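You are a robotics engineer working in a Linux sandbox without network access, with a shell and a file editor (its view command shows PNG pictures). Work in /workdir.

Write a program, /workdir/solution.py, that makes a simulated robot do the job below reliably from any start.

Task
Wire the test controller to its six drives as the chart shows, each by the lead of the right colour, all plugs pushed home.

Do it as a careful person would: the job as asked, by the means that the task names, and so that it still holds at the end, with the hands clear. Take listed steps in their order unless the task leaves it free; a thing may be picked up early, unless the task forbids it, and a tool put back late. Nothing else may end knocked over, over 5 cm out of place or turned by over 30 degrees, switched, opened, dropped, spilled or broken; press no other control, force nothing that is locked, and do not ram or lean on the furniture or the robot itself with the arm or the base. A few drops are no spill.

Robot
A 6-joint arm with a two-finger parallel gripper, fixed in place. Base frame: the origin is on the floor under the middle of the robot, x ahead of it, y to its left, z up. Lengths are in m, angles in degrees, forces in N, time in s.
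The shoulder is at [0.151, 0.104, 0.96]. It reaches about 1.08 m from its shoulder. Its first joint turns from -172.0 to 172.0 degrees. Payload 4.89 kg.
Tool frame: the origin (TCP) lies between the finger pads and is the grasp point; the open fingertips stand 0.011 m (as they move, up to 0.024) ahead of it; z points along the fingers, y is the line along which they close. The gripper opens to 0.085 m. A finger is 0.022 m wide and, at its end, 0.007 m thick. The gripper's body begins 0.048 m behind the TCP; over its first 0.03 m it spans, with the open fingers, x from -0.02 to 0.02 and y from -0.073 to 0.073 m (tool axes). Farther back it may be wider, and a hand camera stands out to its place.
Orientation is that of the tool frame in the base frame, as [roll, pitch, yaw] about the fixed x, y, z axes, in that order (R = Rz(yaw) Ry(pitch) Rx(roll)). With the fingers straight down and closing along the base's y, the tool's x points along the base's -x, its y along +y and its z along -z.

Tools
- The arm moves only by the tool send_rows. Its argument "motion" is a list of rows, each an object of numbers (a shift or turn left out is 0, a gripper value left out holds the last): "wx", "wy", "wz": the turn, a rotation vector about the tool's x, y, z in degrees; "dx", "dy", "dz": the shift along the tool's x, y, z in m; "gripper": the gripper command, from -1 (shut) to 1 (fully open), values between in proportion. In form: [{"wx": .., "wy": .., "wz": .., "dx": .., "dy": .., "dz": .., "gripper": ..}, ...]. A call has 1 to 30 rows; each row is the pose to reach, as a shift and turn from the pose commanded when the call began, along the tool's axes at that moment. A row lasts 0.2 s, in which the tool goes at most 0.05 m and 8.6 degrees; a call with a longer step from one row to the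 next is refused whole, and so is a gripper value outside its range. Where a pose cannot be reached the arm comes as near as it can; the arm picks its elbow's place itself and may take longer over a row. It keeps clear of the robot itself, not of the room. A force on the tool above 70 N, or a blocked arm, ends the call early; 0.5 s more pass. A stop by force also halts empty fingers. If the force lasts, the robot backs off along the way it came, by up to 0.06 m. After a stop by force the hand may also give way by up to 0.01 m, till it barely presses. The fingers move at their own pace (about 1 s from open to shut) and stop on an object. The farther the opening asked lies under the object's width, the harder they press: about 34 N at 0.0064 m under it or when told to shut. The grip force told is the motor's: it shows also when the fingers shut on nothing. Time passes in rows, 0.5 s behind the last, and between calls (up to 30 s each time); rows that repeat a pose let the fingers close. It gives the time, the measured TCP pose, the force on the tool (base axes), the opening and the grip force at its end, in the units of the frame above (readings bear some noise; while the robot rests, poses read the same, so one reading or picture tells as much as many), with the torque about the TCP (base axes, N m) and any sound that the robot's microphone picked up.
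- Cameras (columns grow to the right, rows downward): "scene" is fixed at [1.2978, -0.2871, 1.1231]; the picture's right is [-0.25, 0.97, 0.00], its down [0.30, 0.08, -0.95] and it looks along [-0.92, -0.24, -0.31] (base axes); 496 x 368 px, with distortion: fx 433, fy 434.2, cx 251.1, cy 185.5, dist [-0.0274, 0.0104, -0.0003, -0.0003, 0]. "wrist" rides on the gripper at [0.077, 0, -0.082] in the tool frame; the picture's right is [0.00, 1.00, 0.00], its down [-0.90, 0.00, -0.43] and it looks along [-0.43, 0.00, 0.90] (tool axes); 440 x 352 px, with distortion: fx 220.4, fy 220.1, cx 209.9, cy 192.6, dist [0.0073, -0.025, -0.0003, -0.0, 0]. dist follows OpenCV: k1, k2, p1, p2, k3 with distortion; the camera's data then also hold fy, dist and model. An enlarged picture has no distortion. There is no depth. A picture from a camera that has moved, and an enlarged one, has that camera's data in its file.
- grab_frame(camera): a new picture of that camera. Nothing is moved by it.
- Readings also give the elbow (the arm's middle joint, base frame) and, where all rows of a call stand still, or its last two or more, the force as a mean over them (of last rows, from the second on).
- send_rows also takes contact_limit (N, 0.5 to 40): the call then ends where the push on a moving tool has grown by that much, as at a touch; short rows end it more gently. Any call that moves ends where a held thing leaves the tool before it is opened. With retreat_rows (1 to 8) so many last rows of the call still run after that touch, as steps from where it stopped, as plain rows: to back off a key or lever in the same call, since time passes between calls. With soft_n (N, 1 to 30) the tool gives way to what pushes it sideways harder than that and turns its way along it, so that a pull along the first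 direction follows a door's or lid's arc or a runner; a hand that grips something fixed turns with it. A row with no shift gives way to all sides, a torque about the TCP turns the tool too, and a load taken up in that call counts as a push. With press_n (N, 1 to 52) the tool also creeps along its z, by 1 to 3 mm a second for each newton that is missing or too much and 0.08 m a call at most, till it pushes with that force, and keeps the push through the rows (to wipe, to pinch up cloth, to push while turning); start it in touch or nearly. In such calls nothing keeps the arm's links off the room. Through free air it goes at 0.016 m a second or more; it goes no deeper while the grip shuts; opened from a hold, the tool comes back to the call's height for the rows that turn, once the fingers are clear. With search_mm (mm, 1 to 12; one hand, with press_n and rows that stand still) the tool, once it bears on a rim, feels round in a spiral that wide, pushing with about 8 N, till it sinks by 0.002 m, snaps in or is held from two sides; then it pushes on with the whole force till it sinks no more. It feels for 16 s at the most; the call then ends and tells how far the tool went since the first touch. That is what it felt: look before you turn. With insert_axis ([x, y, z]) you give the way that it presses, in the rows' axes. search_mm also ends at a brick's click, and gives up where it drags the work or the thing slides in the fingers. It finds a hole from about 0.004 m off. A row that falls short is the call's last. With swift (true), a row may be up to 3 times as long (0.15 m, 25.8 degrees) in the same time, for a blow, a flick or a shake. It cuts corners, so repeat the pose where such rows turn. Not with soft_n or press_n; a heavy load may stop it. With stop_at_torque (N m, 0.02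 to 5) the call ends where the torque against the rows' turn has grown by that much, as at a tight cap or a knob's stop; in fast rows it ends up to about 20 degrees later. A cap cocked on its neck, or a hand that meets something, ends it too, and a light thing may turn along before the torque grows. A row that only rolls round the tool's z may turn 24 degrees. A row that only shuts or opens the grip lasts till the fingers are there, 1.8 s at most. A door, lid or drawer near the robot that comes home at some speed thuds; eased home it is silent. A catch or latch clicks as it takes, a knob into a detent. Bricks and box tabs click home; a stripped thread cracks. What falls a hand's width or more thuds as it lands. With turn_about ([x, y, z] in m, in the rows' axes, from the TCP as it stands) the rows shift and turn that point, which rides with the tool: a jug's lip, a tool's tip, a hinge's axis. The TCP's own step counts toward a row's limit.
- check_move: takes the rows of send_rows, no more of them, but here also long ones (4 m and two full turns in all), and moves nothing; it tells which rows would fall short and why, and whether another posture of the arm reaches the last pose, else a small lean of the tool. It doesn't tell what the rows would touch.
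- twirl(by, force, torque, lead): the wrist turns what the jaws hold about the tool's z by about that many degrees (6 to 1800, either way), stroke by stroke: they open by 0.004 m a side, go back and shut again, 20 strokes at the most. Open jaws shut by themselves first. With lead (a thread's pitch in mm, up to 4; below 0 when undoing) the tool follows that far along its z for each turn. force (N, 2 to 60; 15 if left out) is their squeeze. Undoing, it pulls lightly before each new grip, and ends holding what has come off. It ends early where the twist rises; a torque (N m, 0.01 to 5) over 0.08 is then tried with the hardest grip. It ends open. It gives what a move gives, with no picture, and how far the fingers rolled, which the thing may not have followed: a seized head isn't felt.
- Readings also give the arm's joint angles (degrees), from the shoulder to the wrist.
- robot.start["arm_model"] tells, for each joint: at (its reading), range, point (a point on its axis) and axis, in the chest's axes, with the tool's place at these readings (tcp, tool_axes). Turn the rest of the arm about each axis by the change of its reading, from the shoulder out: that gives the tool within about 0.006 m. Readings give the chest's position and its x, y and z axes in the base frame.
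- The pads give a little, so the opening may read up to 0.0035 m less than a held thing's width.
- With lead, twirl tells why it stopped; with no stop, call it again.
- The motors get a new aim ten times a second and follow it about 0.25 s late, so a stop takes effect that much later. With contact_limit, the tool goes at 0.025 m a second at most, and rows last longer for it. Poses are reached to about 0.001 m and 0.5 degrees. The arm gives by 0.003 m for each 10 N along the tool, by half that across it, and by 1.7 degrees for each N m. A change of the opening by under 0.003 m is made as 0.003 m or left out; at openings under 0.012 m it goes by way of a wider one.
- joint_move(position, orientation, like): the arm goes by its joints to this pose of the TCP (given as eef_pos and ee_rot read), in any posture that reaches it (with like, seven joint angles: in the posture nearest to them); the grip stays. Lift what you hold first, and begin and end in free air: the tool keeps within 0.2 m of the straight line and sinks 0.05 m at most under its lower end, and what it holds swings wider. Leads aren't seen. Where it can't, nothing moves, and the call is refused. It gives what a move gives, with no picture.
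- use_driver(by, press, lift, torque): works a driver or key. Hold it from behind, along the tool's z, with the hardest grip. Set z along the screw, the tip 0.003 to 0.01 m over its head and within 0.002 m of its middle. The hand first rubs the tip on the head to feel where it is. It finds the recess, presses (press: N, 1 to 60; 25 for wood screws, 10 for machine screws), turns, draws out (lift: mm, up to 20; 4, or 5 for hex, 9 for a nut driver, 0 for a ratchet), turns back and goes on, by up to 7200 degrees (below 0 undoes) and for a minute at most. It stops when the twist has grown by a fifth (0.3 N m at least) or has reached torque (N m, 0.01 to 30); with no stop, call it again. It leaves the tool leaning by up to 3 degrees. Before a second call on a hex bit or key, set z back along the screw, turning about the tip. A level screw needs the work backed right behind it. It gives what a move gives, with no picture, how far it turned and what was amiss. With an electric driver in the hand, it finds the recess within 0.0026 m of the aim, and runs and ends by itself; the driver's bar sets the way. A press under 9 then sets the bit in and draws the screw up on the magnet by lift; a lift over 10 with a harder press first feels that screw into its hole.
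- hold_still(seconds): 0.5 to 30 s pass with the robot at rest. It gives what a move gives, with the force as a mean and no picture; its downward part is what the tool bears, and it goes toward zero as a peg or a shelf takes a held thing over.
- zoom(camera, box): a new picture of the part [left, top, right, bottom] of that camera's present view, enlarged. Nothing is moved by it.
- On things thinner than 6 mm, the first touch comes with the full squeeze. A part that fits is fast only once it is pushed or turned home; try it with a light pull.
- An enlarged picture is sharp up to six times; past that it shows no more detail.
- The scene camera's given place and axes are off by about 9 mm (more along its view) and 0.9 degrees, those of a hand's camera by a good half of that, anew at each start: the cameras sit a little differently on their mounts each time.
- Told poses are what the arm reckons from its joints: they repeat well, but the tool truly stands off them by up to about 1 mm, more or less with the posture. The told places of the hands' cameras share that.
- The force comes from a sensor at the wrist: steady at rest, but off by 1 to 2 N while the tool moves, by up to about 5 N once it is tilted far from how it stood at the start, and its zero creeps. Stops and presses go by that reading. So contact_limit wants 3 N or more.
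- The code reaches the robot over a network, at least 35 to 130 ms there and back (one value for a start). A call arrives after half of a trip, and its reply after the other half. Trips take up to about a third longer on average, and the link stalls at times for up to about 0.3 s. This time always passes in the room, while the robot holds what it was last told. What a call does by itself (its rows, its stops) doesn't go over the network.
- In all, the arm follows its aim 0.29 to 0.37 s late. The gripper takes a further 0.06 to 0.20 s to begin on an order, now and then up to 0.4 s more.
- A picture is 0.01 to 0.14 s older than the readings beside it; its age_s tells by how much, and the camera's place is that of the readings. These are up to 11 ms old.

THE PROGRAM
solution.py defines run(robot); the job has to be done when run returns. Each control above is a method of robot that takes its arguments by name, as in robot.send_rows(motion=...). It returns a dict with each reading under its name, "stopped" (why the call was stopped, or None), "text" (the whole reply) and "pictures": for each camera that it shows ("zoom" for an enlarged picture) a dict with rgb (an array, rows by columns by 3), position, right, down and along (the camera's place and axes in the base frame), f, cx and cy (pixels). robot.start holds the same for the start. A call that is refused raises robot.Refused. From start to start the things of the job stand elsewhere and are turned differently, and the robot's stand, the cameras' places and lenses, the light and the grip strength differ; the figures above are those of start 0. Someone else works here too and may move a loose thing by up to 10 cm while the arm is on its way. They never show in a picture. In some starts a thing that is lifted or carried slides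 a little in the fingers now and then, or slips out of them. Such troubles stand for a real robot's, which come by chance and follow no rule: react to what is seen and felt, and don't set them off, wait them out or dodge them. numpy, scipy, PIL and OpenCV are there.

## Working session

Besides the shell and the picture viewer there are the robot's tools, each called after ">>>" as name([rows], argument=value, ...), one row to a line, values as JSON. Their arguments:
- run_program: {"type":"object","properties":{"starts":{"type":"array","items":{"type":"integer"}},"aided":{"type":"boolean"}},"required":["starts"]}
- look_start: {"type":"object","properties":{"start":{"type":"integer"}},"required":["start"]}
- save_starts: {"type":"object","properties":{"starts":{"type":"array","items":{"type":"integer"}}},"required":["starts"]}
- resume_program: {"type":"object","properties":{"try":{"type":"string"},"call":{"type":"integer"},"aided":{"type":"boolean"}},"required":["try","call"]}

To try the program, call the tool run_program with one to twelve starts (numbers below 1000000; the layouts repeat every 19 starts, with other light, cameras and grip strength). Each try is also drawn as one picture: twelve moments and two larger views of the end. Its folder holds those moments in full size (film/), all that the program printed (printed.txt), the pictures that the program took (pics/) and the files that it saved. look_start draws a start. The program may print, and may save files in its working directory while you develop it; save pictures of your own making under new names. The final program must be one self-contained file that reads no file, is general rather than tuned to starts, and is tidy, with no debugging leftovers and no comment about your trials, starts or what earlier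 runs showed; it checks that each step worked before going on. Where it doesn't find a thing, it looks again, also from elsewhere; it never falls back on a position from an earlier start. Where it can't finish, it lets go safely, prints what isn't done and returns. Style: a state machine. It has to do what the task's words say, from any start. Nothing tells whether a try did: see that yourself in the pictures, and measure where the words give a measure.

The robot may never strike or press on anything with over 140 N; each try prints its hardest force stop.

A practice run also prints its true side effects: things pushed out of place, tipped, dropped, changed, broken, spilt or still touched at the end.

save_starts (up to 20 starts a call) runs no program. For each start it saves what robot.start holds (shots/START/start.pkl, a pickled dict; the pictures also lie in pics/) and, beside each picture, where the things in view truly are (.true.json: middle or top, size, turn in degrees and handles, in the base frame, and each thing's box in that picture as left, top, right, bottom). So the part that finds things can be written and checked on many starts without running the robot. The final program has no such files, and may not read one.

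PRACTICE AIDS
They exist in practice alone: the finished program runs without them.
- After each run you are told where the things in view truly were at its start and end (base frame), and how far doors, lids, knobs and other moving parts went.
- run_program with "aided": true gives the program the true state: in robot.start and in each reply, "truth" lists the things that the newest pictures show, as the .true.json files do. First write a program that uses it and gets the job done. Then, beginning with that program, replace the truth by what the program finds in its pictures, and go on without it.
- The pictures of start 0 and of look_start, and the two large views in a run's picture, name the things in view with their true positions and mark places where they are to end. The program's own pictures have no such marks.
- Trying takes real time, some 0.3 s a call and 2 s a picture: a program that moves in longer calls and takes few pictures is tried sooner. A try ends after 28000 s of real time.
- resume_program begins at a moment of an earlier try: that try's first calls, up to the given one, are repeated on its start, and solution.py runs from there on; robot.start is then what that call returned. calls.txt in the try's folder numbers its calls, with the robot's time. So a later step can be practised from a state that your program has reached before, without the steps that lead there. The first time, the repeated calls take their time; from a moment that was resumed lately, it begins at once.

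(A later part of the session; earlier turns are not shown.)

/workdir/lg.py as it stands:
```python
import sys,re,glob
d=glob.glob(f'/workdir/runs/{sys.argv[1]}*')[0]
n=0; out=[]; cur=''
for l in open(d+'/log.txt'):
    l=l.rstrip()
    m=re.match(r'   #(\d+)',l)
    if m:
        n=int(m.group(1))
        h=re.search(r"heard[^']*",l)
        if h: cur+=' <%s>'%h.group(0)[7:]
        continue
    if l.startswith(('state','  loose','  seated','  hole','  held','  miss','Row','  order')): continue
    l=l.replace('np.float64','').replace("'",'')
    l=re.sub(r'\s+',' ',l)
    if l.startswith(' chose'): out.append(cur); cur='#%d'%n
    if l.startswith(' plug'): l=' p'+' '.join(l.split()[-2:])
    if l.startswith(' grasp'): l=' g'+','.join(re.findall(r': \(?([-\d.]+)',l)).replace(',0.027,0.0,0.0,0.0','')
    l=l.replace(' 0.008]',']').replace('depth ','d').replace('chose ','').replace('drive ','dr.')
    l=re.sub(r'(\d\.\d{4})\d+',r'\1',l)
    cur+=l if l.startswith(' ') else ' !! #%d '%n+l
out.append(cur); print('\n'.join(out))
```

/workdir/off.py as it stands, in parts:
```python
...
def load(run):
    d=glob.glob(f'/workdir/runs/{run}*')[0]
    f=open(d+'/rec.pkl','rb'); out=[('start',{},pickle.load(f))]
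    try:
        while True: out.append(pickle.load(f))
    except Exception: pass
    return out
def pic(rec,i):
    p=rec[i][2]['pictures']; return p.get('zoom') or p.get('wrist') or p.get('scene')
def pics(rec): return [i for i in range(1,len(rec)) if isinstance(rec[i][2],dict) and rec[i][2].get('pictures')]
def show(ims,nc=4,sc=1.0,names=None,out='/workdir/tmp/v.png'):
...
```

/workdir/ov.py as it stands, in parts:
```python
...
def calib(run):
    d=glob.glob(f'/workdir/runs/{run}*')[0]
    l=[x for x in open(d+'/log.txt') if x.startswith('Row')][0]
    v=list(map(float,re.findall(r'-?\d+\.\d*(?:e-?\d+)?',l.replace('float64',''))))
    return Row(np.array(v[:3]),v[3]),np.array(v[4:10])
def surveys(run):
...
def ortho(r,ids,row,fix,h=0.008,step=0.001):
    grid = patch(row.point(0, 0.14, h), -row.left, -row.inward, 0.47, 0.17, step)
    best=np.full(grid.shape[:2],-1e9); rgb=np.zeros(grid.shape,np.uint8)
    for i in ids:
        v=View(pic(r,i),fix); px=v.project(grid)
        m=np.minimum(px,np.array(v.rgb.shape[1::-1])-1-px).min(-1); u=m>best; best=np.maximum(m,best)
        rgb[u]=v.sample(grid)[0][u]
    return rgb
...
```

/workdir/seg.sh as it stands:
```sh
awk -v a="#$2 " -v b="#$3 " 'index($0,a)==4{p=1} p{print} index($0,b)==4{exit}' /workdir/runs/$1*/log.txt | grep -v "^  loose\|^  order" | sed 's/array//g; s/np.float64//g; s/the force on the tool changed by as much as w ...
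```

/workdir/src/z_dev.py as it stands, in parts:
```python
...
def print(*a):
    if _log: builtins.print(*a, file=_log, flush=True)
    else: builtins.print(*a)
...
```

View /workdir/tmp/v.png

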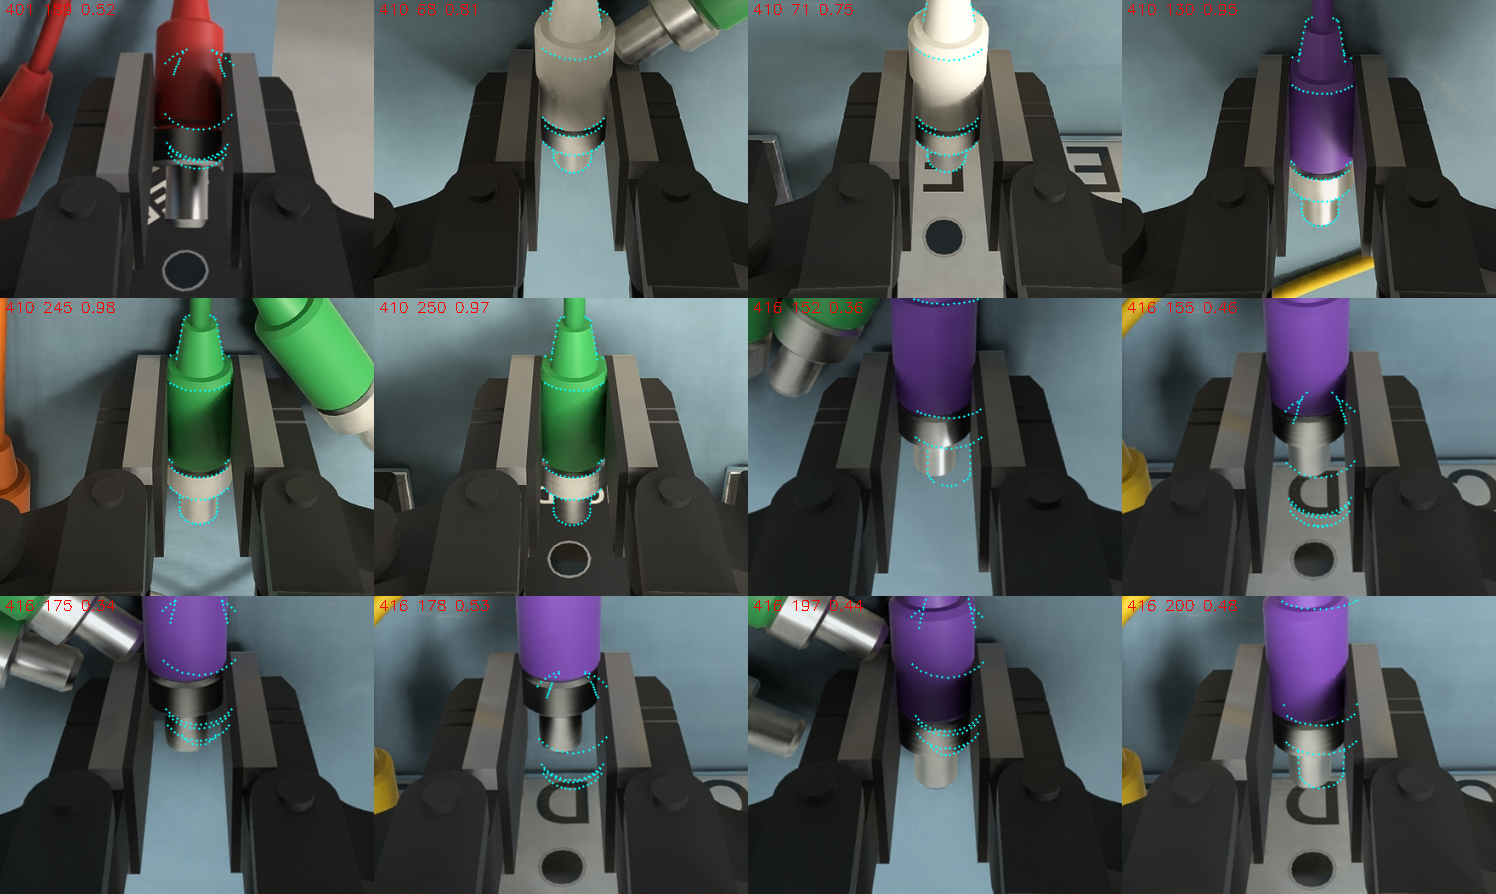

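```bash
cd /workdir && for d in runs/018* runs/019*; do echo -n "$d "; grep "^  held" $d/log.txt | python3 -c "
import sys,re,numpy as np
v=np.array([list(map(float,re.findall(r'-?\d+\.?\d*(?:e-?\d+)?',l)))[:16] for l in sys.stdin])
print(np.round(1000*np.percentile(v[:,1],[10,50,90]),1), 'seen x,z', np.round(1000*np.median(v[:,13]-v[:,7]),1), np.round(1000*np.median(v[:,15]-v[:,9]),1),end=' ')"; grep "^Row" $d/log.txt | sed 's/.*) \[/[/'; done; cat src/b_row.py | sed -n 1,119p; cat src/e_plan.py
```

```text
runs/018_start305 [-0.4 -0.4 -0.4] seen x,z 1.2 -1.4 [ 0.0013  0.0014 -0.0008  0.0063  0.0042  0.0099] 0.1380954356217759
runs/018_start308 [0.  0.1 0.1] seen x,z 0.8 -1.4 [-0.0048 -0.0026  0.0023  0.0021 -0.0028  0.0033] 0.14358788187660068
runs/018_start309 [-0.2 -0.2 -0.2] seen x,z 1.3 -1.5 [ 0.0021  0.003   0.0093 -0.0044  0.004   0.0034] 0.0900316283944914
runs/018_start310 [-0.1  0.   0. ] seen x,z 0.3 -1.6 [ 0.0001  0.0007  0.0009  0.0016 -0.0143  0.0015] 0.08524744686208174
runs/018_start312 [1.4 1.4 1.5] seen x,z 0.6 -1.6 [ 0.004  -0.0052  0.0009  0.0004  0.0003  0.006 ] 0.09739846012344498
runs/018_start314 [0.8 0.8 0.9] seen x,z 0.6 -1.4 [-0.0015  0.0038  0.0097  0.0035 -0.0096 -0.0009] 0.12954351027213198
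runs/018_start316 [1.  1.1 1.1] seen x,z 0.8 -1.2 [-0.0025  0.0024 -0.0087 -0.0031  0.0032  0.0026] 0.11721969591677038
runs/018_start321 [-0.4 -0.3 -0.1] seen x,z 1.4 -0.8 [ 0.0013 -0.0015 -0.0021  0.0028  0.0107  0.0015] 0.09175532362383881
runs/019_start399 [0.1 0.2 0.2] seen x,z 0.5 -1.2 [-0.0017 -0.0012  0.0007 -0.002   0.0001 -0.0118] 0.06631660261020456
runs/019_start401 [0.1 0.1 0.1] seen x,z 0.5 -1.2 [ 0.0009 -0.0018 -0.0001 -0.0051  0.0063  0.0035] 0.0916642312128771
runs/019_start402 [0.7 0.7 0.8] seen x,z 1.4 -1.1 [ 0.0005 -0.0043  0.0012 -0.0067  0.0043  0.0036] 0.06860590222934629
runs/019_start403 [0.4 0.4 0.5] seen x,z 1.5 -1.2 [ 0.0013  0.0004 -0.0095 -0.0086 -0.0046  0.0066] 0.13384692742945184
runs/019_start408 [0.2 0.3 0.3] seen x,z 0.1 -0.9 [-0.0036 -0.0047  0.0061  0.0009  0.0035 -0.0077] 0.10957786208474088
runs/019_start410 [2.3 2.3 2.4] seen x,z 0.4 -1.3 [-0.0011 -0.0035 -0.0056 -0.0068  0.002  -0.0009] 0.10635368938131416
runs/019_start412 [-0.5 -0.5 -0.5] seen x,z 2.0 -1.0 [ 0.0024  0.0079  0.0049 -0.0017  0.0087  0.0064] 0.13990436959634833
runs/019_start416 [-0.3 -0.2 -0.2] seen x,z 1.7 -1.6 [0.0026 0.0065 0.0048 0.0038 0.0037 0.0101] 0.09429891549145147


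# ------------------------------------------------------------------- controller and sockets

def busy_point(scene):
    """Roughly where the scene camera sees the reds and purples of the leads and the chart."""
    hsv = cv2.cvtColor(cv2.GaussianBlur(scene.rgb, (0, 0), 0.8), cv2.COLOR_RGB2HSV)
    vivid = (hsv[..., 1] > 110) & (hsv[..., 2] > 90) & ((hsv[..., 0] < 7) | (hsv[..., 0] > 125))
    pixels = np.argwhere(vivid)[:, ::-1]
    pixels = np.vstack([pixels, scene.centre])
    pixels = pixels[scene.rays(pixels)[:, 2] < -0.05]
    if not len(pixels):
        return None
    points = scene.on_plane(pixels, UP * (USUAL_BENCH_HEIGHT + 0.02), UP)
    points = points[np.linalg.norm(points[:, :2], axis=1) < 1.15]
    return np.median(points, axis=0) if len(points) else None


def controller_guesses(view, robot_place):
    """Rows that the blue stripes in a look from above suggest, the likeliest first."""
    step, top = 0.003, USUAL_BENCH_HEIGHT + BOX_HEIGHT
    middle = view.on_plane(view.centre, UP * top, UP)
    grid = patch(middle, level(0), level(90), 0.6, 0.6, step)
    rgb, seen = view.sample(grid)
    rgb = rgb.astype(np.float32) + 10
    blueness = np.log(rgb[..., 2] / rgb[..., 0]) * (rgb[..., 2] > 90) * seen
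    ridge = cv2.morphologyEx(cv2.morphologyEx(blueness, cv2.MORPH_CLOSE, disc(2)), cv2.MORPH_TOPHAT, disc(12))
    light = grey(rgb)
    guesses = []
    for threshold in (0.15, 0.25, 0.4, 0.55):
        labels, count = ndimage.label(cv2.morphologyEx(np.uint8(ridge > threshold), cv2.MORPH_OPEN, disc(2)))
        for index in range(1, count + 1):
            cells = np.argwhere(labels == index)
            if len(cells) < 200:
                continue
            centre = cells.mean(axis=0)
            spread, directions = np.linalg.eigh(np.cov(cells.T))
            width, length = np.sqrt(12 * spread) * step
            if not (0.18 < length < 0.38 and 0.015 < width < 0.06):
                continue
            stripe = grid[tuple(cells.T)].mean(axis=0)
            inward = directions[:, 0] * np.sign(directions[::-1, 0] @ (stripe - robot_place)[:2])
            lettering = np.clip(np.round(cells - inward * 0.04 / step).astype(int), 0, len(light) - 1)
            if np.median(light[tuple(lettering.T)]) < np.median(light[tuple(cells.T)]):
                continue
            heading = heading_of(inward[::-1])
            origin = stripe - 0.07 * level(heading) - BOX_HEIGHT * UP
            guesses.append((abs(length - 0.275) + abs(width - 0.035), Row(origin, heading)))
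    return [row for _, row in sorted(guesses, key=lambda guess: guess[0])]


def socket_scores(view, centre, row, half_width, half_height, step):
    """How well a dark hole in a light rim fits at each point of a piece of the sockets' plane."""
    reach = round(RIM_RADIUS / step) + 1
    radius = np.hypot(*np.mgrid[-reach:reach + 1, -reach:reach + 1]) * step
    rim = np.clip((radius - HOLE_RADIUS) / step + 0.5, 0, 1).astype(np.float32)
    used = np.float32(radius <= RIM_RADIUS)
    grid = patch(centre, row.left, -UP, half_width + reach * step, half_height + reach * step, step)
    rgb, seen = view.sample(grid)
    light = np.sqrt(grey(rgb) + 4)
    template = (rim - np.average(rim, weights=used)) * used
    mean = cv2.filter2D(light, -1, used / used.sum())
    variance = np.maximum(cv2.filter2D(light * light, -1, used / used.sum()) - mean * mean, 0.02)
    scores = cv2.filter2D(light, -1, template) / np.sqrt(variance * used.sum() * (template ** 2).sum())
    scores *= cv2.erode(np.uint8(seen), disc(reach))
    return scores[reach:-reach, reach:-reach], grid[reach:-reach, reach:-reach]


def find_socket(view, guess, row, window=0.007):
    """The socket near `guess`, on the plane through it that is parallel to the row, or None."""
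    step = 0.0002
    scores, grid = socket_scores(view, guess, row, window, window, step)
    i, j = np.unravel_index(scores.argmax(), scores.shape)
    if scores[i, j] < 0.55 or min(i, j) == 0 or max(i, j) == len(scores) - 1:
        return None

    def vertex(before, peak, after):
        return 0.5 * (before - after) / min(before - 2 * peak + after, -1e-9)

    return grid[i, j] + step * (vertex(*scores[i, j - 1:j + 2]) * row.left - vertex(*scores[i - 1:i + 2, j]) * UP)


def socket_peaks(view, centre, row, half_width, half_height):
    scores, grid = socket_scores(view, centre, row, half_width, half_height, 0.0005)
    peaks = (scores == ndimage.maximum_filter(scores, 31)) & (scores > 0.6)
    return grid[peaks], scores[peaks]


def find_ports(view, row):
    """Pixels of the six evenly spaced ports, from left to right, or None."""
    points, scores = socket_peaks(view, row.point(0, 0, PORT_HEIGHT), row, 0.3, 0.04)
    best, best_score = None, 0.0
    for first in points:
        for last in points:
            if 4 * PORT_PITCH < (first - last) @ row.left < 6 * PORT_PITCH:
                misses = np.linalg.norm(np.linspace(first, last, 6)[:, None] - points, axis=2)
                nearest = misses.argmin(axis=1)
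                if misses.min(axis=1).max() < 0.006 and scores[nearest].sum() > best_score:
                    best, best_score = points[nearest], scores[nearest].sum()
    return None if best is None else view.project(best)


def fit_row(sightings, row):
    """The row and the camera's correction that best explain (view, port, pixel) sightings."""
    def unpack(values):
        return Row(row.origin + values[:3], row.heading + np.degrees(values[3])), values[4:]

    def misses(values):
        trial, fix = unpack(values)
        errors = [fix[:3] / 0.005 * 0.25, fix[3:] / 0.009 * 0.25]
        for view, ports, pixels in sightings:
            view.correct(fix)
            points = trial.point(0, 0, PORT_HEIGHT) + PORT_OFFSETS[ports, None] * trial.left
            errors.append(((view.project(points) - pixels) * 220.0 / view.focal).ravel())
        return np.concatenate(errors)

    result = least_squares(misses, np.zeros(10), loss="soft_l1", f_scale=0.5, x_scale=0.01)
    error = float(np.sqrt(np.mean(misses(result.x)[6:] ** 2)))
    return (*unpack(result.x), error)


# ---------------------------------------------------------------------- the order of the work

SET_ASIDE_OUT = 0.205       # this far from the row, a plug is clear of the cords that hang between sockets


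def under_drape(plug, ends, row):
    """Whether a cord between the sockets `ends` comes to lie over a plug, or to shut it in."""
    low, high = sorted(row.local(end.place)[0] for end in ends)
    left, out, _ = row.local([plug.along(PLUG_SHOULDER), plug.along(PLUG_REAR)]).T
    inset = np.minimum(high - left, left - low)
    return bool(np.any((inset > -0.03) & (out < np.clip(0.09 + 0.75 * inset, 0.09, 0.16))))


def order_costs(free_plugs, leads, crossings, row):
    """For each lead, the least trouble in wiring all of them if it goes first.

    It is trouble if an earlier lead covers a later one's plugs, or is pulled from under a later one.
    """
    covered = {(colour, other): np.array([under_drape(plug, leads[other], row) for plug in plugs], bool)
               for colour, plugs in free_plugs.items() for other in free_plugs}
    costs = {}
    for order in permutations(free_plugs):
        cost = 0.0
        for index, colour in enumerate(order):
            hidden = np.any([covered[colour, other] for other in order[:index]], axis=0)
            cost += 1.0 if np.all(hidden) else 0.25 * np.any(hidden)
            cost += 0.6 * any((colour, other) in crossings for other in order[index + 1:])
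        costs[order[0]] = min(cost, costs.get(order[0], np.inf))
    return costs


def crowding(bench_map, room, edges, centres, axes):
    """A cost for plugs that lie at `centres`: of being near other things or near the rim of the bench."""
    body = centres[:, None] + np.array([-0.04, -0.02, 0.0, 0.02, 0.035])[:, None] * axes[:, None]
    return (np.maximum(0.05 - bench_map.at(body, room).min(axis=1), 0) / 0.025) ** 2 / 2 \
        + (np.maximum(0.085 - bench_map.at(centres, edges), 0) / 0.015) ** 2 / 2


def spots_on_bench(arm, row):
    """Places for a plug in front of the row, without those where the arm would come near its mast."""
    spots = [row.point(left, out, PLUG_RADIUS)
             for out in np.arange(0.1, 0.231, 0.01) for left in np.arange(-0.42, 0.421, 0.01)]
    postures = [arm.solve(spot, hand_axes(row.heading)) for spot in spots]
    return np.array([spot for spot, joints in zip(spots, postures)
                     if joints is None or np.degrees(joints[0]) > MAST_ANGLE + 5])


def plan_landings(arm, ends, spots, bench_map, room, edges, row):
    """For each socket of a lead that may be filled first: a cost, the socket, and where the other plug is to lie."""
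    left, out, _ = row.local(spots).T
    for first, second in permutations(ends):
        away = (spots - first.seated_plug(row).centre) * [1, 1, 0]
        span = np.linalg.norm(away, axis=1)
        costs = (crowding(bench_map, room, edges, spots, unit(away)) + 8 * np.abs(0.33 - span) + 100 * (span > 0.34)
                 + 100 * (away @ (second.place - first.place) <= 0) + 15 * np.maximum(0.19 - out, 0)
                 + 15 * np.maximum(np.abs(left) - 0.28, 0))
        for index in np.argsort(costs)[:40:4]:
            joints = arm.solve(spots[index] + 0.02 * UP, hand_axes(heading_of(away[index])))
            awkward = 1.5 if joints is None else max(abs(np.degrees(joints[5])) - 140, 0) / 30
            yield costs[index] + awkward, first, spots[index]


def nearness_to_mates(places, mates, row):
    """A cost for a plug at `places`: of lying so near its lead's other plug that the two may roll together."""
    left = row.local(places)[:, 0]
    return sum(50 * np.maximum(0.045 - np.abs(left - row.local(mate.centre)[0]), 0) for mate in mates)


def plan_resting_place(plug, anchor, mates, spots, bench_map, room, edges, row):
    """Where to lay a plug down well out from the row, near its present place and within its cord's reach."""
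    left, out, _ = row.local(spots).T
    costs = (crowding(bench_map, room, edges, spots, np.tile(row.inward, (len(spots), 1)))
             + 60 * np.abs(SET_ASIDE_OUT - out) + 15 * np.abs(left - row.local(plug.along(-0.04))[0])
             + nearness_to_mates(spots, mates, row))
    if anchor is not None:
        costs += 100 * np.maximum(np.linalg.norm(spots - anchor, axis=1) - 0.3, 0)
    return spots[costs.argmin()]


def cord_to_plug(bench_map, colour, plug, anchor, loose, row):
    """Points along a lead's cord toward a plug that is hard to take, and how much lead is left at each.

    If the plug isn't seen, the cord is followed from its seated end, or else from its outermost bend.
    """
    if plug is not None:
        points = bench_map.trace_cord(colour, plug.along(PLUG_REAR), heading_of(-plug.axis), 0.2)
        return points[::-1], (np.arange(len(points)) * TRACE_STEP - PLUG_REAR)[::-1]
    if anchor is not None:
        start = bench_map.slide_along_sight(anchor, PLUG_RADIUS)
        heading, length = row.heading + 180, CORD_LENGTH
    else:
        cells = bench_map.grid[bench_map.lead_mask(colour, loose)]
        if not len(cells):
            return np.zeros((0, 3)), np.zeros(0)
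        start = cells[row.local(cells)[:, 1].argmax()]
        heading, length = row.heading + 90, CORD_LENGTH / 2
    points = bench_map.trace_cord(colour, start, heading, length)
    return points, length - np.arange(len(points)) * TRACE_STEP - PLUG_REAR


def plan_cord_grasp(arm, colour, points, tails, bench_map, edges, row, seated, failed_places):
    """Where and how to pinch a cord near its plug: an index into `points` and the hand's axes, or None."""
    options = []
    for index in range(2, len(points) - 2):
        point, ahead = points[index], unit(points[index + 2] - points[index - 2])
        if tails[index] < 0.045 or row.local(point)[1] < 0.03 or bench_map.at([point], edges)[0] < 0.012:
            continue
        under_hand = patch(point, ahead, np.cross(UP, ahead), 0.016, 0.022, 0.002)
        under_fingers = under_hand[np.abs(np.arange(-11, 12)) > 3].reshape(-1, 3)
        clutter = np.mean(bench_map.at(under_fingers, bench_map.maps[colour])) + 4 * sum(
            np.mean(bench_map.at(under_hand.reshape(-1, 3), bench_map.maps[other])) for other in COLOURS if other != colour)
        bend = np.linalg.norm(points[index + 2] + points[index - 2] - 2 * point) / TRACE_STEP
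        hanging = any(np.linalg.norm(point - plug.along(PLUG_REAR)) < 0.08 for plug in seated)
        tried = sum(np.linalg.norm((point - place)[:2]) < 0.02 for place in failed_places)
        options.append((8 * clutter + bend + 10 * abs(tails[index] - 0.065) + hanging + tried, index, ahead))
    best, least = None, np.inf
    for cost, index, ahead in sorted(options, key=lambda option: option[0]):
        point = bench_map.slide_along_sight(points[index], CORD_RADIUS)
        for sign in (1, -1) if cost < least else ():
            axes, lean_cost = grasp_axes(arm, Plug("", point, sign * ahead), row, seated)
            if cost + 3 * lean_cost < least:
                best, least = (index, axes), cost + 3 * lean_cost
    return best


def plan_drag(hold, tail, end, anchor, mates, spots, bench_map, room, edges, row):
    """Where to draw a cord that is held at `hold`, so that its plug trails from `end` to a free place."""
    back = end - spots
    distance = np.linalg.norm(back, axis=1)
    places = spots + back * np.minimum(tail / distance, 1)[:, None]
    costs = (crowding(bench_map, room, edges, places, unit(back)) + nearness_to_mates(places, mates, row)
             + 25 * np.abs(SET_ASIDE_OUT - row.local(places)[:, 1]) + 5 * np.linalg.norm(spots - hold, axis=1)
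             + 200 * np.maximum(0.05 - (distance - tail), 0))
    if anchor is not None:
        slack = max(CORD_LENGTH - tail - 0.01, np.linalg.norm(hold - anchor))
        costs += 1000 * np.maximum(np.linalg.norm(spots - anchor, axis=1) - slack, 0)
    return spots[costs.argmin()]
```

```bash
cd /workdir && bash seg.sh 019_start416 141 153 200; python3 - <<'EOF'
from ov import *
r=load('019_start416')
ids=[i for i in pics(r) if 141<i<=152 or 164<i<=175 or 187<i<=197]
r2=load('019_start410'); ids2=[i for i in pics(r2) if 58<i<=68]
print(ids,ids2)
show([pic(r,i)['rgb'] for i in ids]+[pic(r2,i)['rgb'] for i in ids2],3,0.8,ids+ids2)
EOF
```

```text
   #141 zoom
state choose
  chose purple [-0.08   0.187  0.008] -> D 
state inspect
   #142 t=265.1 send n=13  p=[0.3763, -0.3951, 0.8616] r=[179.7, 0.1, 169.9] F=[-0.5, 0.7, 0.5] gap=0.0264  
   #143 zoom
  plug [-0.0806  0.1891  0.009 ] [ 0.9901 -0.1335 -0.0441] 0.88 0.98
  grasp {'cost': (2.093), 'opening': (0.027), 'entry': (0.028), 'hold': (0.0), 'back_out': (0.0)} [ 0.  0. -1.]
state take_plug
   #144 t=266.9 send n=4  p=[0.3093, -0.383, 0.8146] r=[-179.6, -0.2, 172.2] F=[-0.2, 0.2, 0.9] gap=0.0264  
   #145 zoom
  plug [-0.0806  0.1891  0.0092] [ 0.9875 -0.1344 -0.0825] 0.87 0.87
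   #146 t=268.6 send n=4  p=[0.3272, -0.385, 0.7854] r=[179.8, 0.1, 172.7] F=[0.4, 0.1, 0.3] gap=0.0264  
   #147 t=270.3 send n=5 {'contact_limit': 5} p=[0.327, -0.3849, 0.769] r=[179.8, 0.1, 172.2] F=[0.3, 0.8, 0.6] gap=0.0264  
   #148 t=272.5 send n=7 {'contact_limit': 6} p=[0.3, -0.3821, 0.7693] r=[-179.9, -0.3, 172.2] F=[0.9, 0.4, -0.1] gap=0.0264  
   #149 t=274.0 send n=3 {'contact_limit': 4} p=[0.2997, -0.3802, 0.7662] r=[-179.7, 0.4, 172.2] F=[0.0, 0.3, 0.6] gap=0.0264 row 3: LIMIT 
  touch -0.0009
   #150 t=275.2 send n=1  p=[0.2989, -0.381, 0.7677] r=[-180.0, -0.3, 172.7] F=[0.1, 1.0, 0.3] gap=0.0264  
   #151 t=276.6 send n=1  p=[0.2989, -0.381, 0.7676] r=[-180.0, -0.3, 172.7] F=[0.17, 0.89, 0.33] gap=0.0161  
   #152 zoom
  unclear hold 0.14 False
state carry
   #153 t=285.8 send n=17 {'contact_limit': 7} p=[0.3579, -0.4797, 0.8528] r=[180.0, 4.5, 90.0] F=[0.1, 0.1, -0.3] gap=0.0161  
[143, 145, 152, 166, 168, 175, 189, 191, 197] [60, 62, 68]
```

View /workdir/tmp/v.png

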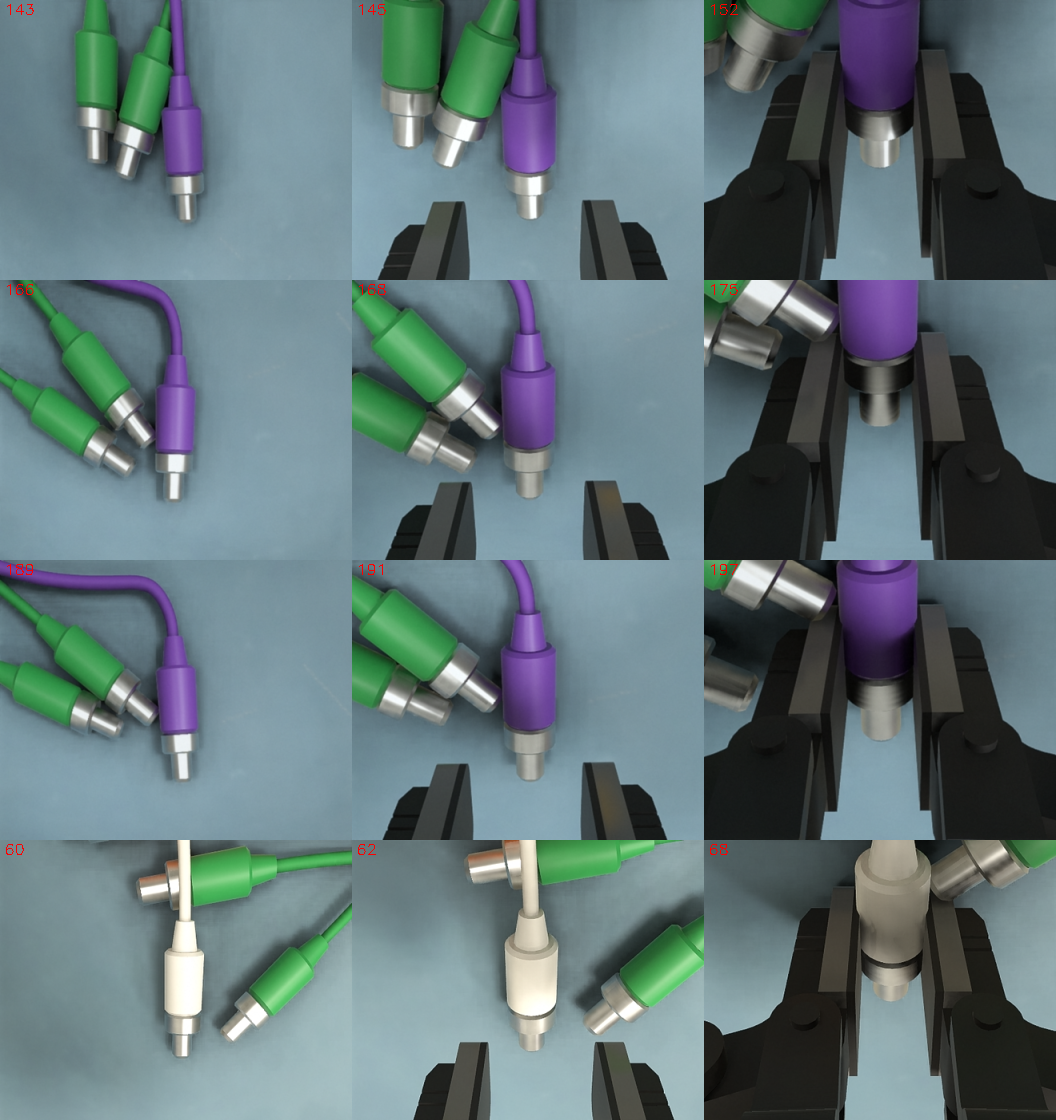

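```bash
cd /workdir && python3 ov.py 019_start410 "[0,1,9,10,11,12]"
```

```text
(no output)
```

View /workdir/tmp/v.png

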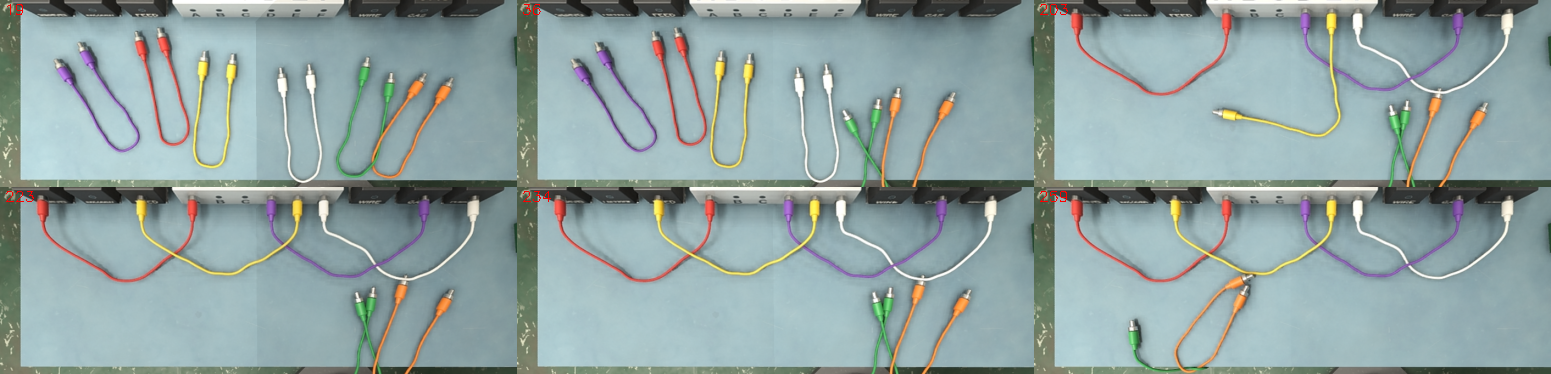

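```bash
cd /workdir && python3 lg.py 019_start412 | cut -c1-150 | tail -6;  python3 lg.py 019_start408 | cut -c1-150 | sed -n 5,8p; python3 - <<'EOF'
from ov import *
ims,labs=[],[]
for run,sel in (('019_start412',[11,12,13,14]),('019_start408',[4,5,6]),('019_start399',[6,7]),('019_start403',[12,13,14])):
    r=load(run); row,fix=calib(run); S=surveys(run)
    for i in sel: ims.append(ortho(r,S[i][:2],row,fix)); labs.append(f'{run[-3:]} {S[i][1]}')
show(ims,3,0.55,labs)
EOF
```

```text
#197 green [-0.068 0.157] -> dr.C [0. 0.19] p0.94 1.0 g0.0 p0.95 0.98 d0.0081 <snap> d0.0129
#218 green [0.1 0.171] -> C p0.91 0.98 g0.0 p0.75 0.92 d0.0087 <snap> d0.0131 curl -1.0
#237 purple [0.343 0.261] -> D [-0.28 0.21] p0.89 0.87 g1.975,0.022,0.02,0.0,0.0 p0.81 0.92 d-0.0009 <snap> searched, d0.0109 d0.0109
#261 purple anew from port D to port D [-0.28 0.21] -0.1666 p0.78 0.99 g0.0 p0.75 0.8 <pop> d0.0086 <snap> d0.0132
#283 purple anew from port D to the dr.for port D [-0.01 0.2] -4.7369e-16 p0.79 0.99 g0.0 p0.82 0.83 <pop> d0.0083 <snap> d0.0124
#305 purple [-0.046 0.208] -> D p0.92 0.97 g0.0 p0.94 0.95 d0.0075 <snap> d0.012 !! #344 filled 12 home 12 picks 15 troubles 0 t 647.4
#80 yellow [0.168 0.146] -> dr.E p0.85 1.0 g0.0 p0.89 0.94 d0.0088 <snap> d0.0133 curl 1.0
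#99 green [-0.218 0.114] -> C [0.18 0.22] p0.84 1.0 g0.0 p0.9 0.97 d0.0085 <snap> d0.0127
#120 green anew from port C to port C [0.19 0.22] 0.1250 p0.78 0.99 g0.0 p0.78 0.83 <pop> d0.0086 <snap> d0.0128
#142 green [0.227 0.198] -> dr.C p0.92 0.98 g0.0 p0.91 0.95 d0.0093 <snap> d0.0136
```

View /workdir/tmp/v.png

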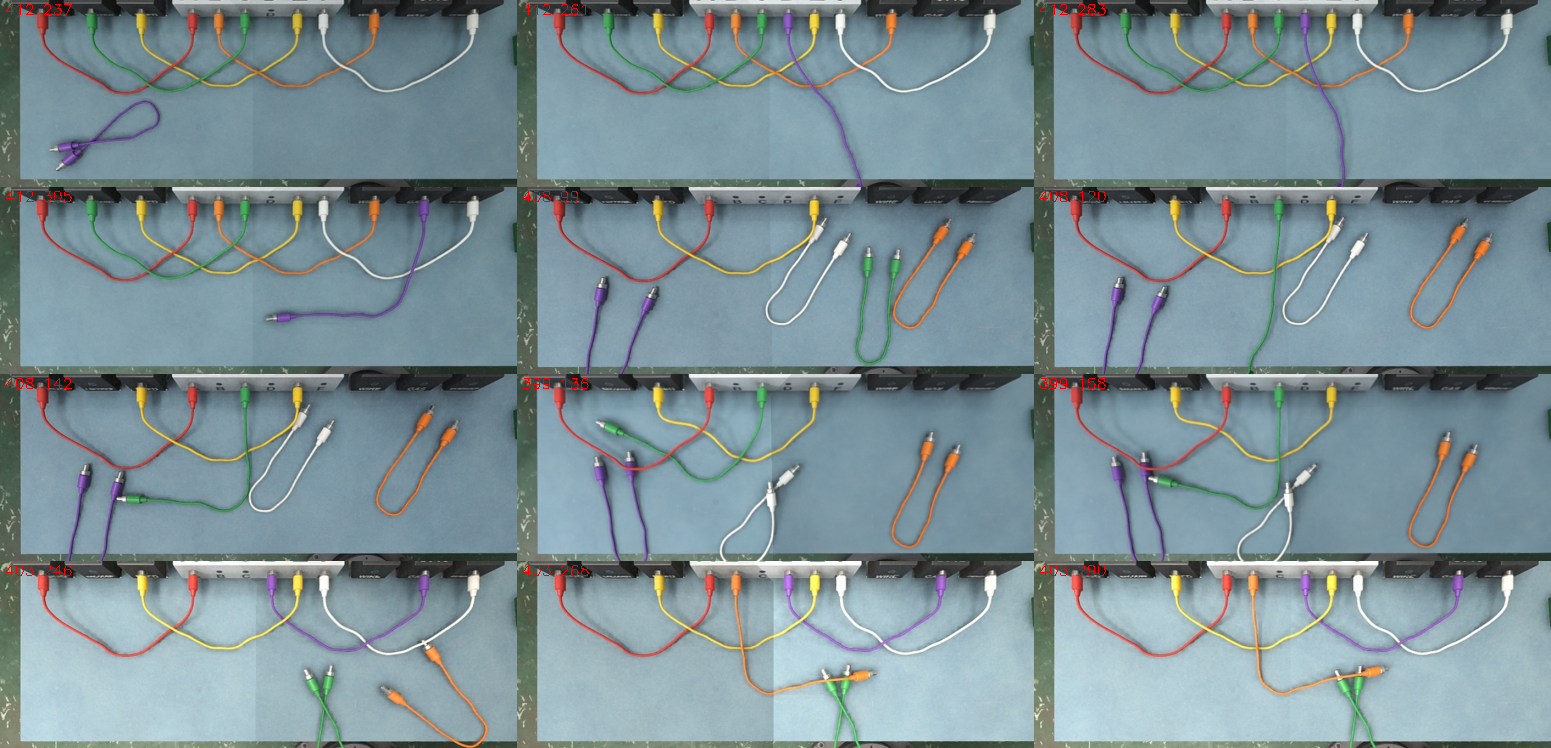

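```bash
cd /workdir && cat src/d_bench.py
```

```text
# ------------------------------------------------------------------------ the bench's top

TRACE_STEP = 0.006


@dataclass
class Socket:
    name: str
    place: np.ndarray
    colour: str = ""            # of the lead that belongs in it
    filled: bool = False
    stands_out: float = 0.0     # how far its plug was last seen to stand out
    seen_home: bool = False
    redone: int = 0

    def seated_plug(self, row):
        return Plug(self.colour, self.place - PLUG_SHOULDER * row.inward, row.inward)


def near_plug(points, plug, margin, eye=None):
    """Which of the points lie over a plug, as seen from `eye` or from straight above."""
    ends = np.array([plug.along(PLUG_REAR), plug.along(PLUG_TIP)])
    if eye is not None:
        ends = eye + (ends - eye) * ((points[..., 2].mean() - eye[2]) / (ends[:, 2:] - eye[2]))
    length = np.linalg.norm((ends[1] - ends[0])[:2])
    direction = (ends[1] - ends[0])[:2] / length
    offsets = (points - ends[0])[..., :2]
    along = PLUG_REAR + (offsets @ direction) * (PLUG_TIP - PLUG_REAR) / length
    aside = np.abs(offsets @ [-direction[1], direction[0]])
    radius = np.maximum(plug_radius(along - margin), plug_radius(along + margin))
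    return (along > PLUG_REAR - margin) & (along < PLUG_TIP + margin) & (aside < radius + margin)


class BenchMap:
    """Colour maps of a piece of the bench, laid out on a level grid at the height of a lying plug."""

    def __init__(self, views, grid, step, row, seated, bench):
        self.views, self.grid, self.step, self.row = views, grid, step, row
        self.maps = {kind: np.zeros(grid.shape[:2], np.float32) for kind in (*COLOURS, "bare")}
        self.view_maps = []
        best = np.zeros(grid.shape[:2])
        in_front = row.local(grid)[..., 1] > 0.004
        for view in views:
            maps = colour_maps(view.rgb, bench)
            self.view_maps.append(maps)
            pixels = view.project(grid)
            margin = np.minimum(pixels, np.array(view.rgb.shape[1::-1]) - 1 - pixels).min(axis=-1)
            use = in_front & (margin > best)
            best = np.where(use, margin, best)
            shown = np.ones(grid.shape[:2], bool)
            for plug in seated:
                shown &= ~near_plug(grid, plug, 0.003, view.place)
            for kind, image in self.maps.items():
                image[use] = (view.sample(grid, maps[kind])[0] * shown)[use]
        self.seen = best > 0

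    def plugs(self, colour, least=0.6):
        """What looks like a plug of a colour, the likeliest first; beyond the row's ends it is less likely."""
        plugs = spot_plugs(colour, self.maps[colour], self.grid, self.step, least)
        for plug in plugs:
            plug.score -= 0.3 * (abs(self.row.local(plug.centre)[0]) > 0.45)
        return sorted((plug for plug in plugs if plug.score > least), key=lambda plug: -plug.score)

    def at(self, points, image):
        """Values of an image on the grid at points of the bench."""
        across, down = self.grid[0, 1] - self.grid[0, 0], self.grid[1, 0] - self.grid[0, 0]
        offsets = np.asarray(points) - self.grid[0, 0]
        cells = np.array([offsets @ down, offsets @ across]) / self.step ** 2
        return ndimage.map_coordinates(np.float32(image), cells, order=1)

    def edge_distance(self):
        """How far each cell lies inside the rim of the bench's top."""
        bare = cv2.morphologyEx(np.uint8(self.maps["bare"] > 0.5), cv2.MORPH_OPEN, disc(round(0.008 / self.step)))
        labels, _ = ndimage.label(cv2.dilate(bare, disc(round(0.012 / self.step))))
        top = np.zeros_like(bare)
        if bare.any():
            main = np.uint8(labels == np.bincount(labels[bare > 0]).argmax()) * bare
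            cv2.fillConvexPoly(top, cv2.convexHull(cv2.findNonZero(main)), 1)
        return ndimage.distance_transform_edt(np.pad(top, 1))[1:-1, 1:-1] * self.step

    def lead_mask(self, colour, loose):
        """The cells that show a lead, without the metal of other plugs, which may look white."""
        mask = (self.maps[colour] > 0.5) & (np.abs(self.row.local(self.grid)[..., 0]) < 0.45)
        for plug in loose:
            if colour == "white" != plug.colour:
                mask &= ~near_plug(self.grid, plug, 0.003)
        labels, _ = ndimage.label(mask)
        return mask & (np.bincount(labels.ravel())[labels] * self.step ** 2 > 80e-6)

    def room(self, colour, loose):
        """How far each cell lies from anything but the lead of that colour."""
        own = cv2.dilate(np.uint8(self.lead_mask(colour, loose)), disc(round(0.007 / self.step))) > 0
        for plug in loose:
            if plug.colour == colour:
                own |= near_plug(self.grid, plug, 0.01)
        taken = cv2.morphologyEx(np.uint8((self.maps["bare"] < 0.5) & ~own), cv2.MORPH_OPEN, disc(2))
        return ndimage.distance_transform_edt(taken == 0) * self.step

    def crossings(self, loose):
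        """The pairs of colours (lower, upper) of which the one lead passes under the other."""
        masks = {colour: self.lead_mask(colour, loose) for colour in COLOURS}
        gaps = {colour: (cv2.morphologyEx(np.uint8(mask), cv2.MORPH_CLOSE, disc(round(0.012 / self.step))) > 0) & ~mask
                for colour, mask in masks.items()}
        hidden = {(lower, upper): np.sum(gaps[lower] & masks[upper]) * self.step ** 2
                  for lower, upper in permutations(COLOURS, 2)}
        return {(lower, upper) for (lower, upper), area in hidden.items() if area > 8e-6 + 2 * hidden[upper, lower]}

    def shows(self, plug):
        """How much of a plug's barrel shows its colour, in the view that shows it best."""
        return max(colour_share(view, maps, plug) for view, maps in zip(self.views, self.view_maps))

    def trace_cord(self, colour, start, heading, length):
        """Points along a cord from `start` on, one TRACE_STEP apart; it is followed under what crosses it."""
        image = cv2.GaussianBlur(self.maps[colour], (0, 0), 0.001 / self.step)
        points = [start]
        while len(points) * TRACE_STEP < length:
            for count, spread in ((1, 65), (2, 60), (3, 45), (4, 35), (5, 30)):
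                bends = np.arange(-spread, spread + 1, 5)
                steps = TRACE_STEP * np.array([level(heading + bend) for bend in bends])
                found = self.at(points[-1] + count * steps, image)
                scores = found + 0.5 * self.at(points[-1] + (count + 0.7) * steps, image) - np.abs(bends) / 300
                if found[scores.argmax()] > 0.35:
                    break
            else:
                break
            points += list(points[-1] + np.arange(1, count + 1)[:, None] * steps[scores.argmax()])
            heading += bends[scores.argmax()]
        return np.array(points)

    def curl(self, plug):
        """To which side of a plug its cord curls round: from -1 (to its right) to 1 (to its left)."""
        start = self.slide_along_sight(plug.along(PLUG_REAR), PLUG_RADIUS)
        steps = np.diff(self.trace_cord(plug.colour, start, heading_of(-plug.axis), 0.27), axis=0)
        headings = [heading_of(step) for step in (-plug.axis, *steps)]
        return float(np.clip(-np.sum(wrap(np.diff(headings))) / 120, -1, 1))

    def passes_under(self, plug, colours):
        """Whether a lead of one of these colours lies across a plug or across the cord behind it."""
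        cord = self.trace_cord(plug.colour, plug.along(PLUG_REAR), heading_of(-plug.axis), 0.15)
        line = np.vstack([plug.along(BARREL_FRONT - 0.003), cord])
        points = np.vstack([line[:1], *(np.linspace(a, b, round(np.linalg.norm(b - a) / 0.001), endpoint=False)
                                        for a, b in zip(line, line[1:]))])
        hidden = self.at(points, self.maps[plug.colour]) < 0.4
        return any(np.sum(hidden & (self.at(points, self.maps[colour]) > 0.6)) >= 3 for colour in colours)

    def slide_along_sight(self, point, height):
        """The place at another height over the bench that is seen in line with `point`."""
        view = min(self.views, key=lambda view: np.linalg.norm(view.project(point) - view.centre))
        return view.on_plane(view.project(point), self.row.point(0, 0, height), UP)


@dataclass
class Grasp:
    cost: float
    axes: np.ndarray
    opening: float
    entry: float            # where along the plug the fingers come down
    hold: float             # where along the plug they shut
    back_out: float         # how far to draw the plug back from under a cord before lifting it


def hand_points(opening):
    """Points on the hand's outside, in the tool's axes."""
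    half = opening / 2
    slices = [(FINGER_TIP, 0.011, half + 0.007), (0.012, 0.011, half + 0.013), (0.0, 0.011, half + 0.014),
              (-0.015, 0.012, half + 0.017), (-0.03, 0.014, half + 0.03), (-0.048, 0.02, 0.062),
              (-0.078, 0.022, 0.068), (-0.09, 0.04, 0.04), (-0.14, 0.04, 0.04)]
    points = [(x * depth, y * width, z) for z, depth, width in slices for x in (-1, 0, 1) for y in (-1, -0.6, 0.6, 1)]
    camera = [(0.077 + x, y, -0.082 + z) for x in (-0.02, 0.03) for y in (-0.025, 0.025) for z in (-0.02, 0.012)]
    return np.array(points + camera)


def hand_clearance(place, axes, opening, row, seated):
    """The least distance of the hand from the row of boxes and, seen from above, from seated plugs."""
    points = row.local(place + hand_points(opening) @ axes.T)
    left, out, up = points.T
    clearance = np.maximum.reduce([out, up - BOX_HEIGHT - 0.004, np.abs(left) - 0.415]).min()
    for plug in seated:
        aside = np.abs(left - row.local(plug.centre)[0]) - PLUG_RADIUS
        behind = out - (PLUG_SHOULDER - PLUG_REAR)
        clearance = min(clearance, np.maximum.reduce([aside, behind, up - PORT_HEIGHT - PLUG_RADIUS]).min())
    return clearance


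def grasp_place(point, axes, opening, row, floor=0.0015, deepest=0.0075):
    """The TCP's place with the fingertips round `point`, as deep as the bench allows."""
    corners = np.array([(x * FINGER_HALF_WIDTH, y * (opening / 2 + FINGER_THICKNESS), 0)
                        for x in (-1, 1) for y in (-1, 1)]) @ axes.T
    room = (point[2] + corners[:, 2].min() - row.origin[2] - floor) / -axes[2, 2]
    return point + (min(room, deepest) - FINGER_TIP) * axes[:, 2]


def grasp_axes(arm, plug, row, seated):
    """Ways to hold the hand over a plug within reach and clear of the boxes, with their cost."""
    heading = heading_of(plug.axis)
    slope = float(np.clip(np.degrees(np.arcsin(plug.axis[2])), -25, 25))
    slope = slope if abs(slope) > 8 else 0.0
    rolls = range(-24, 25, 6) if row.local(plug.centre)[2] > 0.02 else range(-12, 13, 6)
    leans = [(abs(pitch) * (1 if pitch > 0 else 3) + 2.5 * abs(roll) + 2 * abs(spin), spin, pitch, roll)
             for spin in (0, -9, 9) for pitch in (0, 6, 12, 18, 24, 30, -6, -12) for roll in rolls]
    for cost, spin, pitch, roll in sorted(leans):
        axes = hand_axes(heading + spin, slope + pitch, roll)
        place = grasp_place(plug.centre, axes, 0.024, row)
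        if hand_clearance(place, axes, 0.024, row, seated) > 0.002 and arm.reaches(place, axes) \
                and arm.reaches(place - 0.06 * axes[:, 2], axes):
            return axes, cost / 60
    return None, np.inf


def plan_grasp(arm, plug, bench_map, others, row, seated, failed_entries=()):
    """The least troublesome way to take a plug, or None.

    What lies over the plug or against it is swept aside: the open fingers come down farther off and slide along.
    """
    axes, lean_cost = grasp_axes(arm, plug, row, seated)
    if axes is None:
        return None
    step = 0.001
    ahead = level(heading_of(plug.axis))
    grid = patch(plug.centre, ahead, np.cross(UP, ahead), 0.07, 0.03, step)
    along, aside = np.meshgrid(np.arange(-70, 71) * step, np.abs(np.arange(-30, 31)) * step)
    radius = plug_radius(along)
    own = (aside < radius + 0.0025) & (along < PLUG_TIP + 0.003) | near_plug(grid, plug, 0.003)
    low, high = np.zeros(own.shape, bool), np.zeros(own.shape, bool)
    for colour in COLOURS:
        cord = bench_map.at(grid, bench_map.maps[colour]) > 0.5
        if colour == plug.colour:
            low |= cord & ~own
            continue
        on_top = cord & (aside < radius - 0.001) & (along > PLUG_REAR)
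        if colour == "white":
            cord = cv2.morphologyEx(np.uint8(cord), cv2.MORPH_OPEN, disc(1)) > 0
            on_top &= cord & (along < BARREL_FRONT - 0.002)
            cord &= ~own | on_top
        hanging = [np.linalg.norm((grid - other.along(PLUG_REAR))[..., :2], axis=-1) < 0.075
                   for other in seated if other.colour == colour]
        low |= cord
        high |= cord & (on_top.sum() > 12 or np.any(hanging, axis=0))
    solid = np.any([near_plug(grid, other, 0.0005) for other in others] + [np.zeros(own.shape, bool)], axis=0)
    covering = high & (aside < 0.012)
    grasps = []
    for opening in (0.027, 0.022):
        between = aside < opening / 2
        fingers = ~between & (aside < opening / 2 + 0.011)
        for hold in (0.0, -0.004, -0.008):
            for entry in hold + np.arange(-48, 57, 4) * step:
                landing = np.abs(along - entry) < 0.0125
                swept = (along > min(entry, hold) - 0.0125) & (along < max(entry, hold) + 0.0125)
                in_front = along[covering & (along > entry) & (along < PLUG_TIP + 0.004)]
                cost = (lean_cost + 0.2 * (opening < 0.025) + 50 * abs(hold) + 22 * abs(entry - hold)
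                        + min(np.sum(high & between & landing) / 12, 4) + np.sum(high & fingers & landing) / 200
                        + np.sum(low & (between | fingers) & swept) / 400
                        + min(np.sum(solid & (between | fingers) & landing) / 10, 5)
                        + min(np.sum(solid & (between | fingers) & swept) / 150, 1)
                        + sum(2 * (abs(entry - failed) < 0.015) for failed in failed_entries))
                back_out = PLUG_TIP + 0.008 - max(in_front.min(), hold + 0.011) if len(in_front) else 0.0
                grasps.append(Grasp(cost, axes, opening, entry, hold, back_out))
    for grasp in sorted(grasps, key=lambda grasp: grasp.cost):
        place = grasp_place(plug.along(grasp.entry), axes, grasp.opening, row)
        if hand_clearance(place, axes, grasp.opening, row, seated) > 0.002 and arm.reaches(place, axes):
            return grasp
    return None
```

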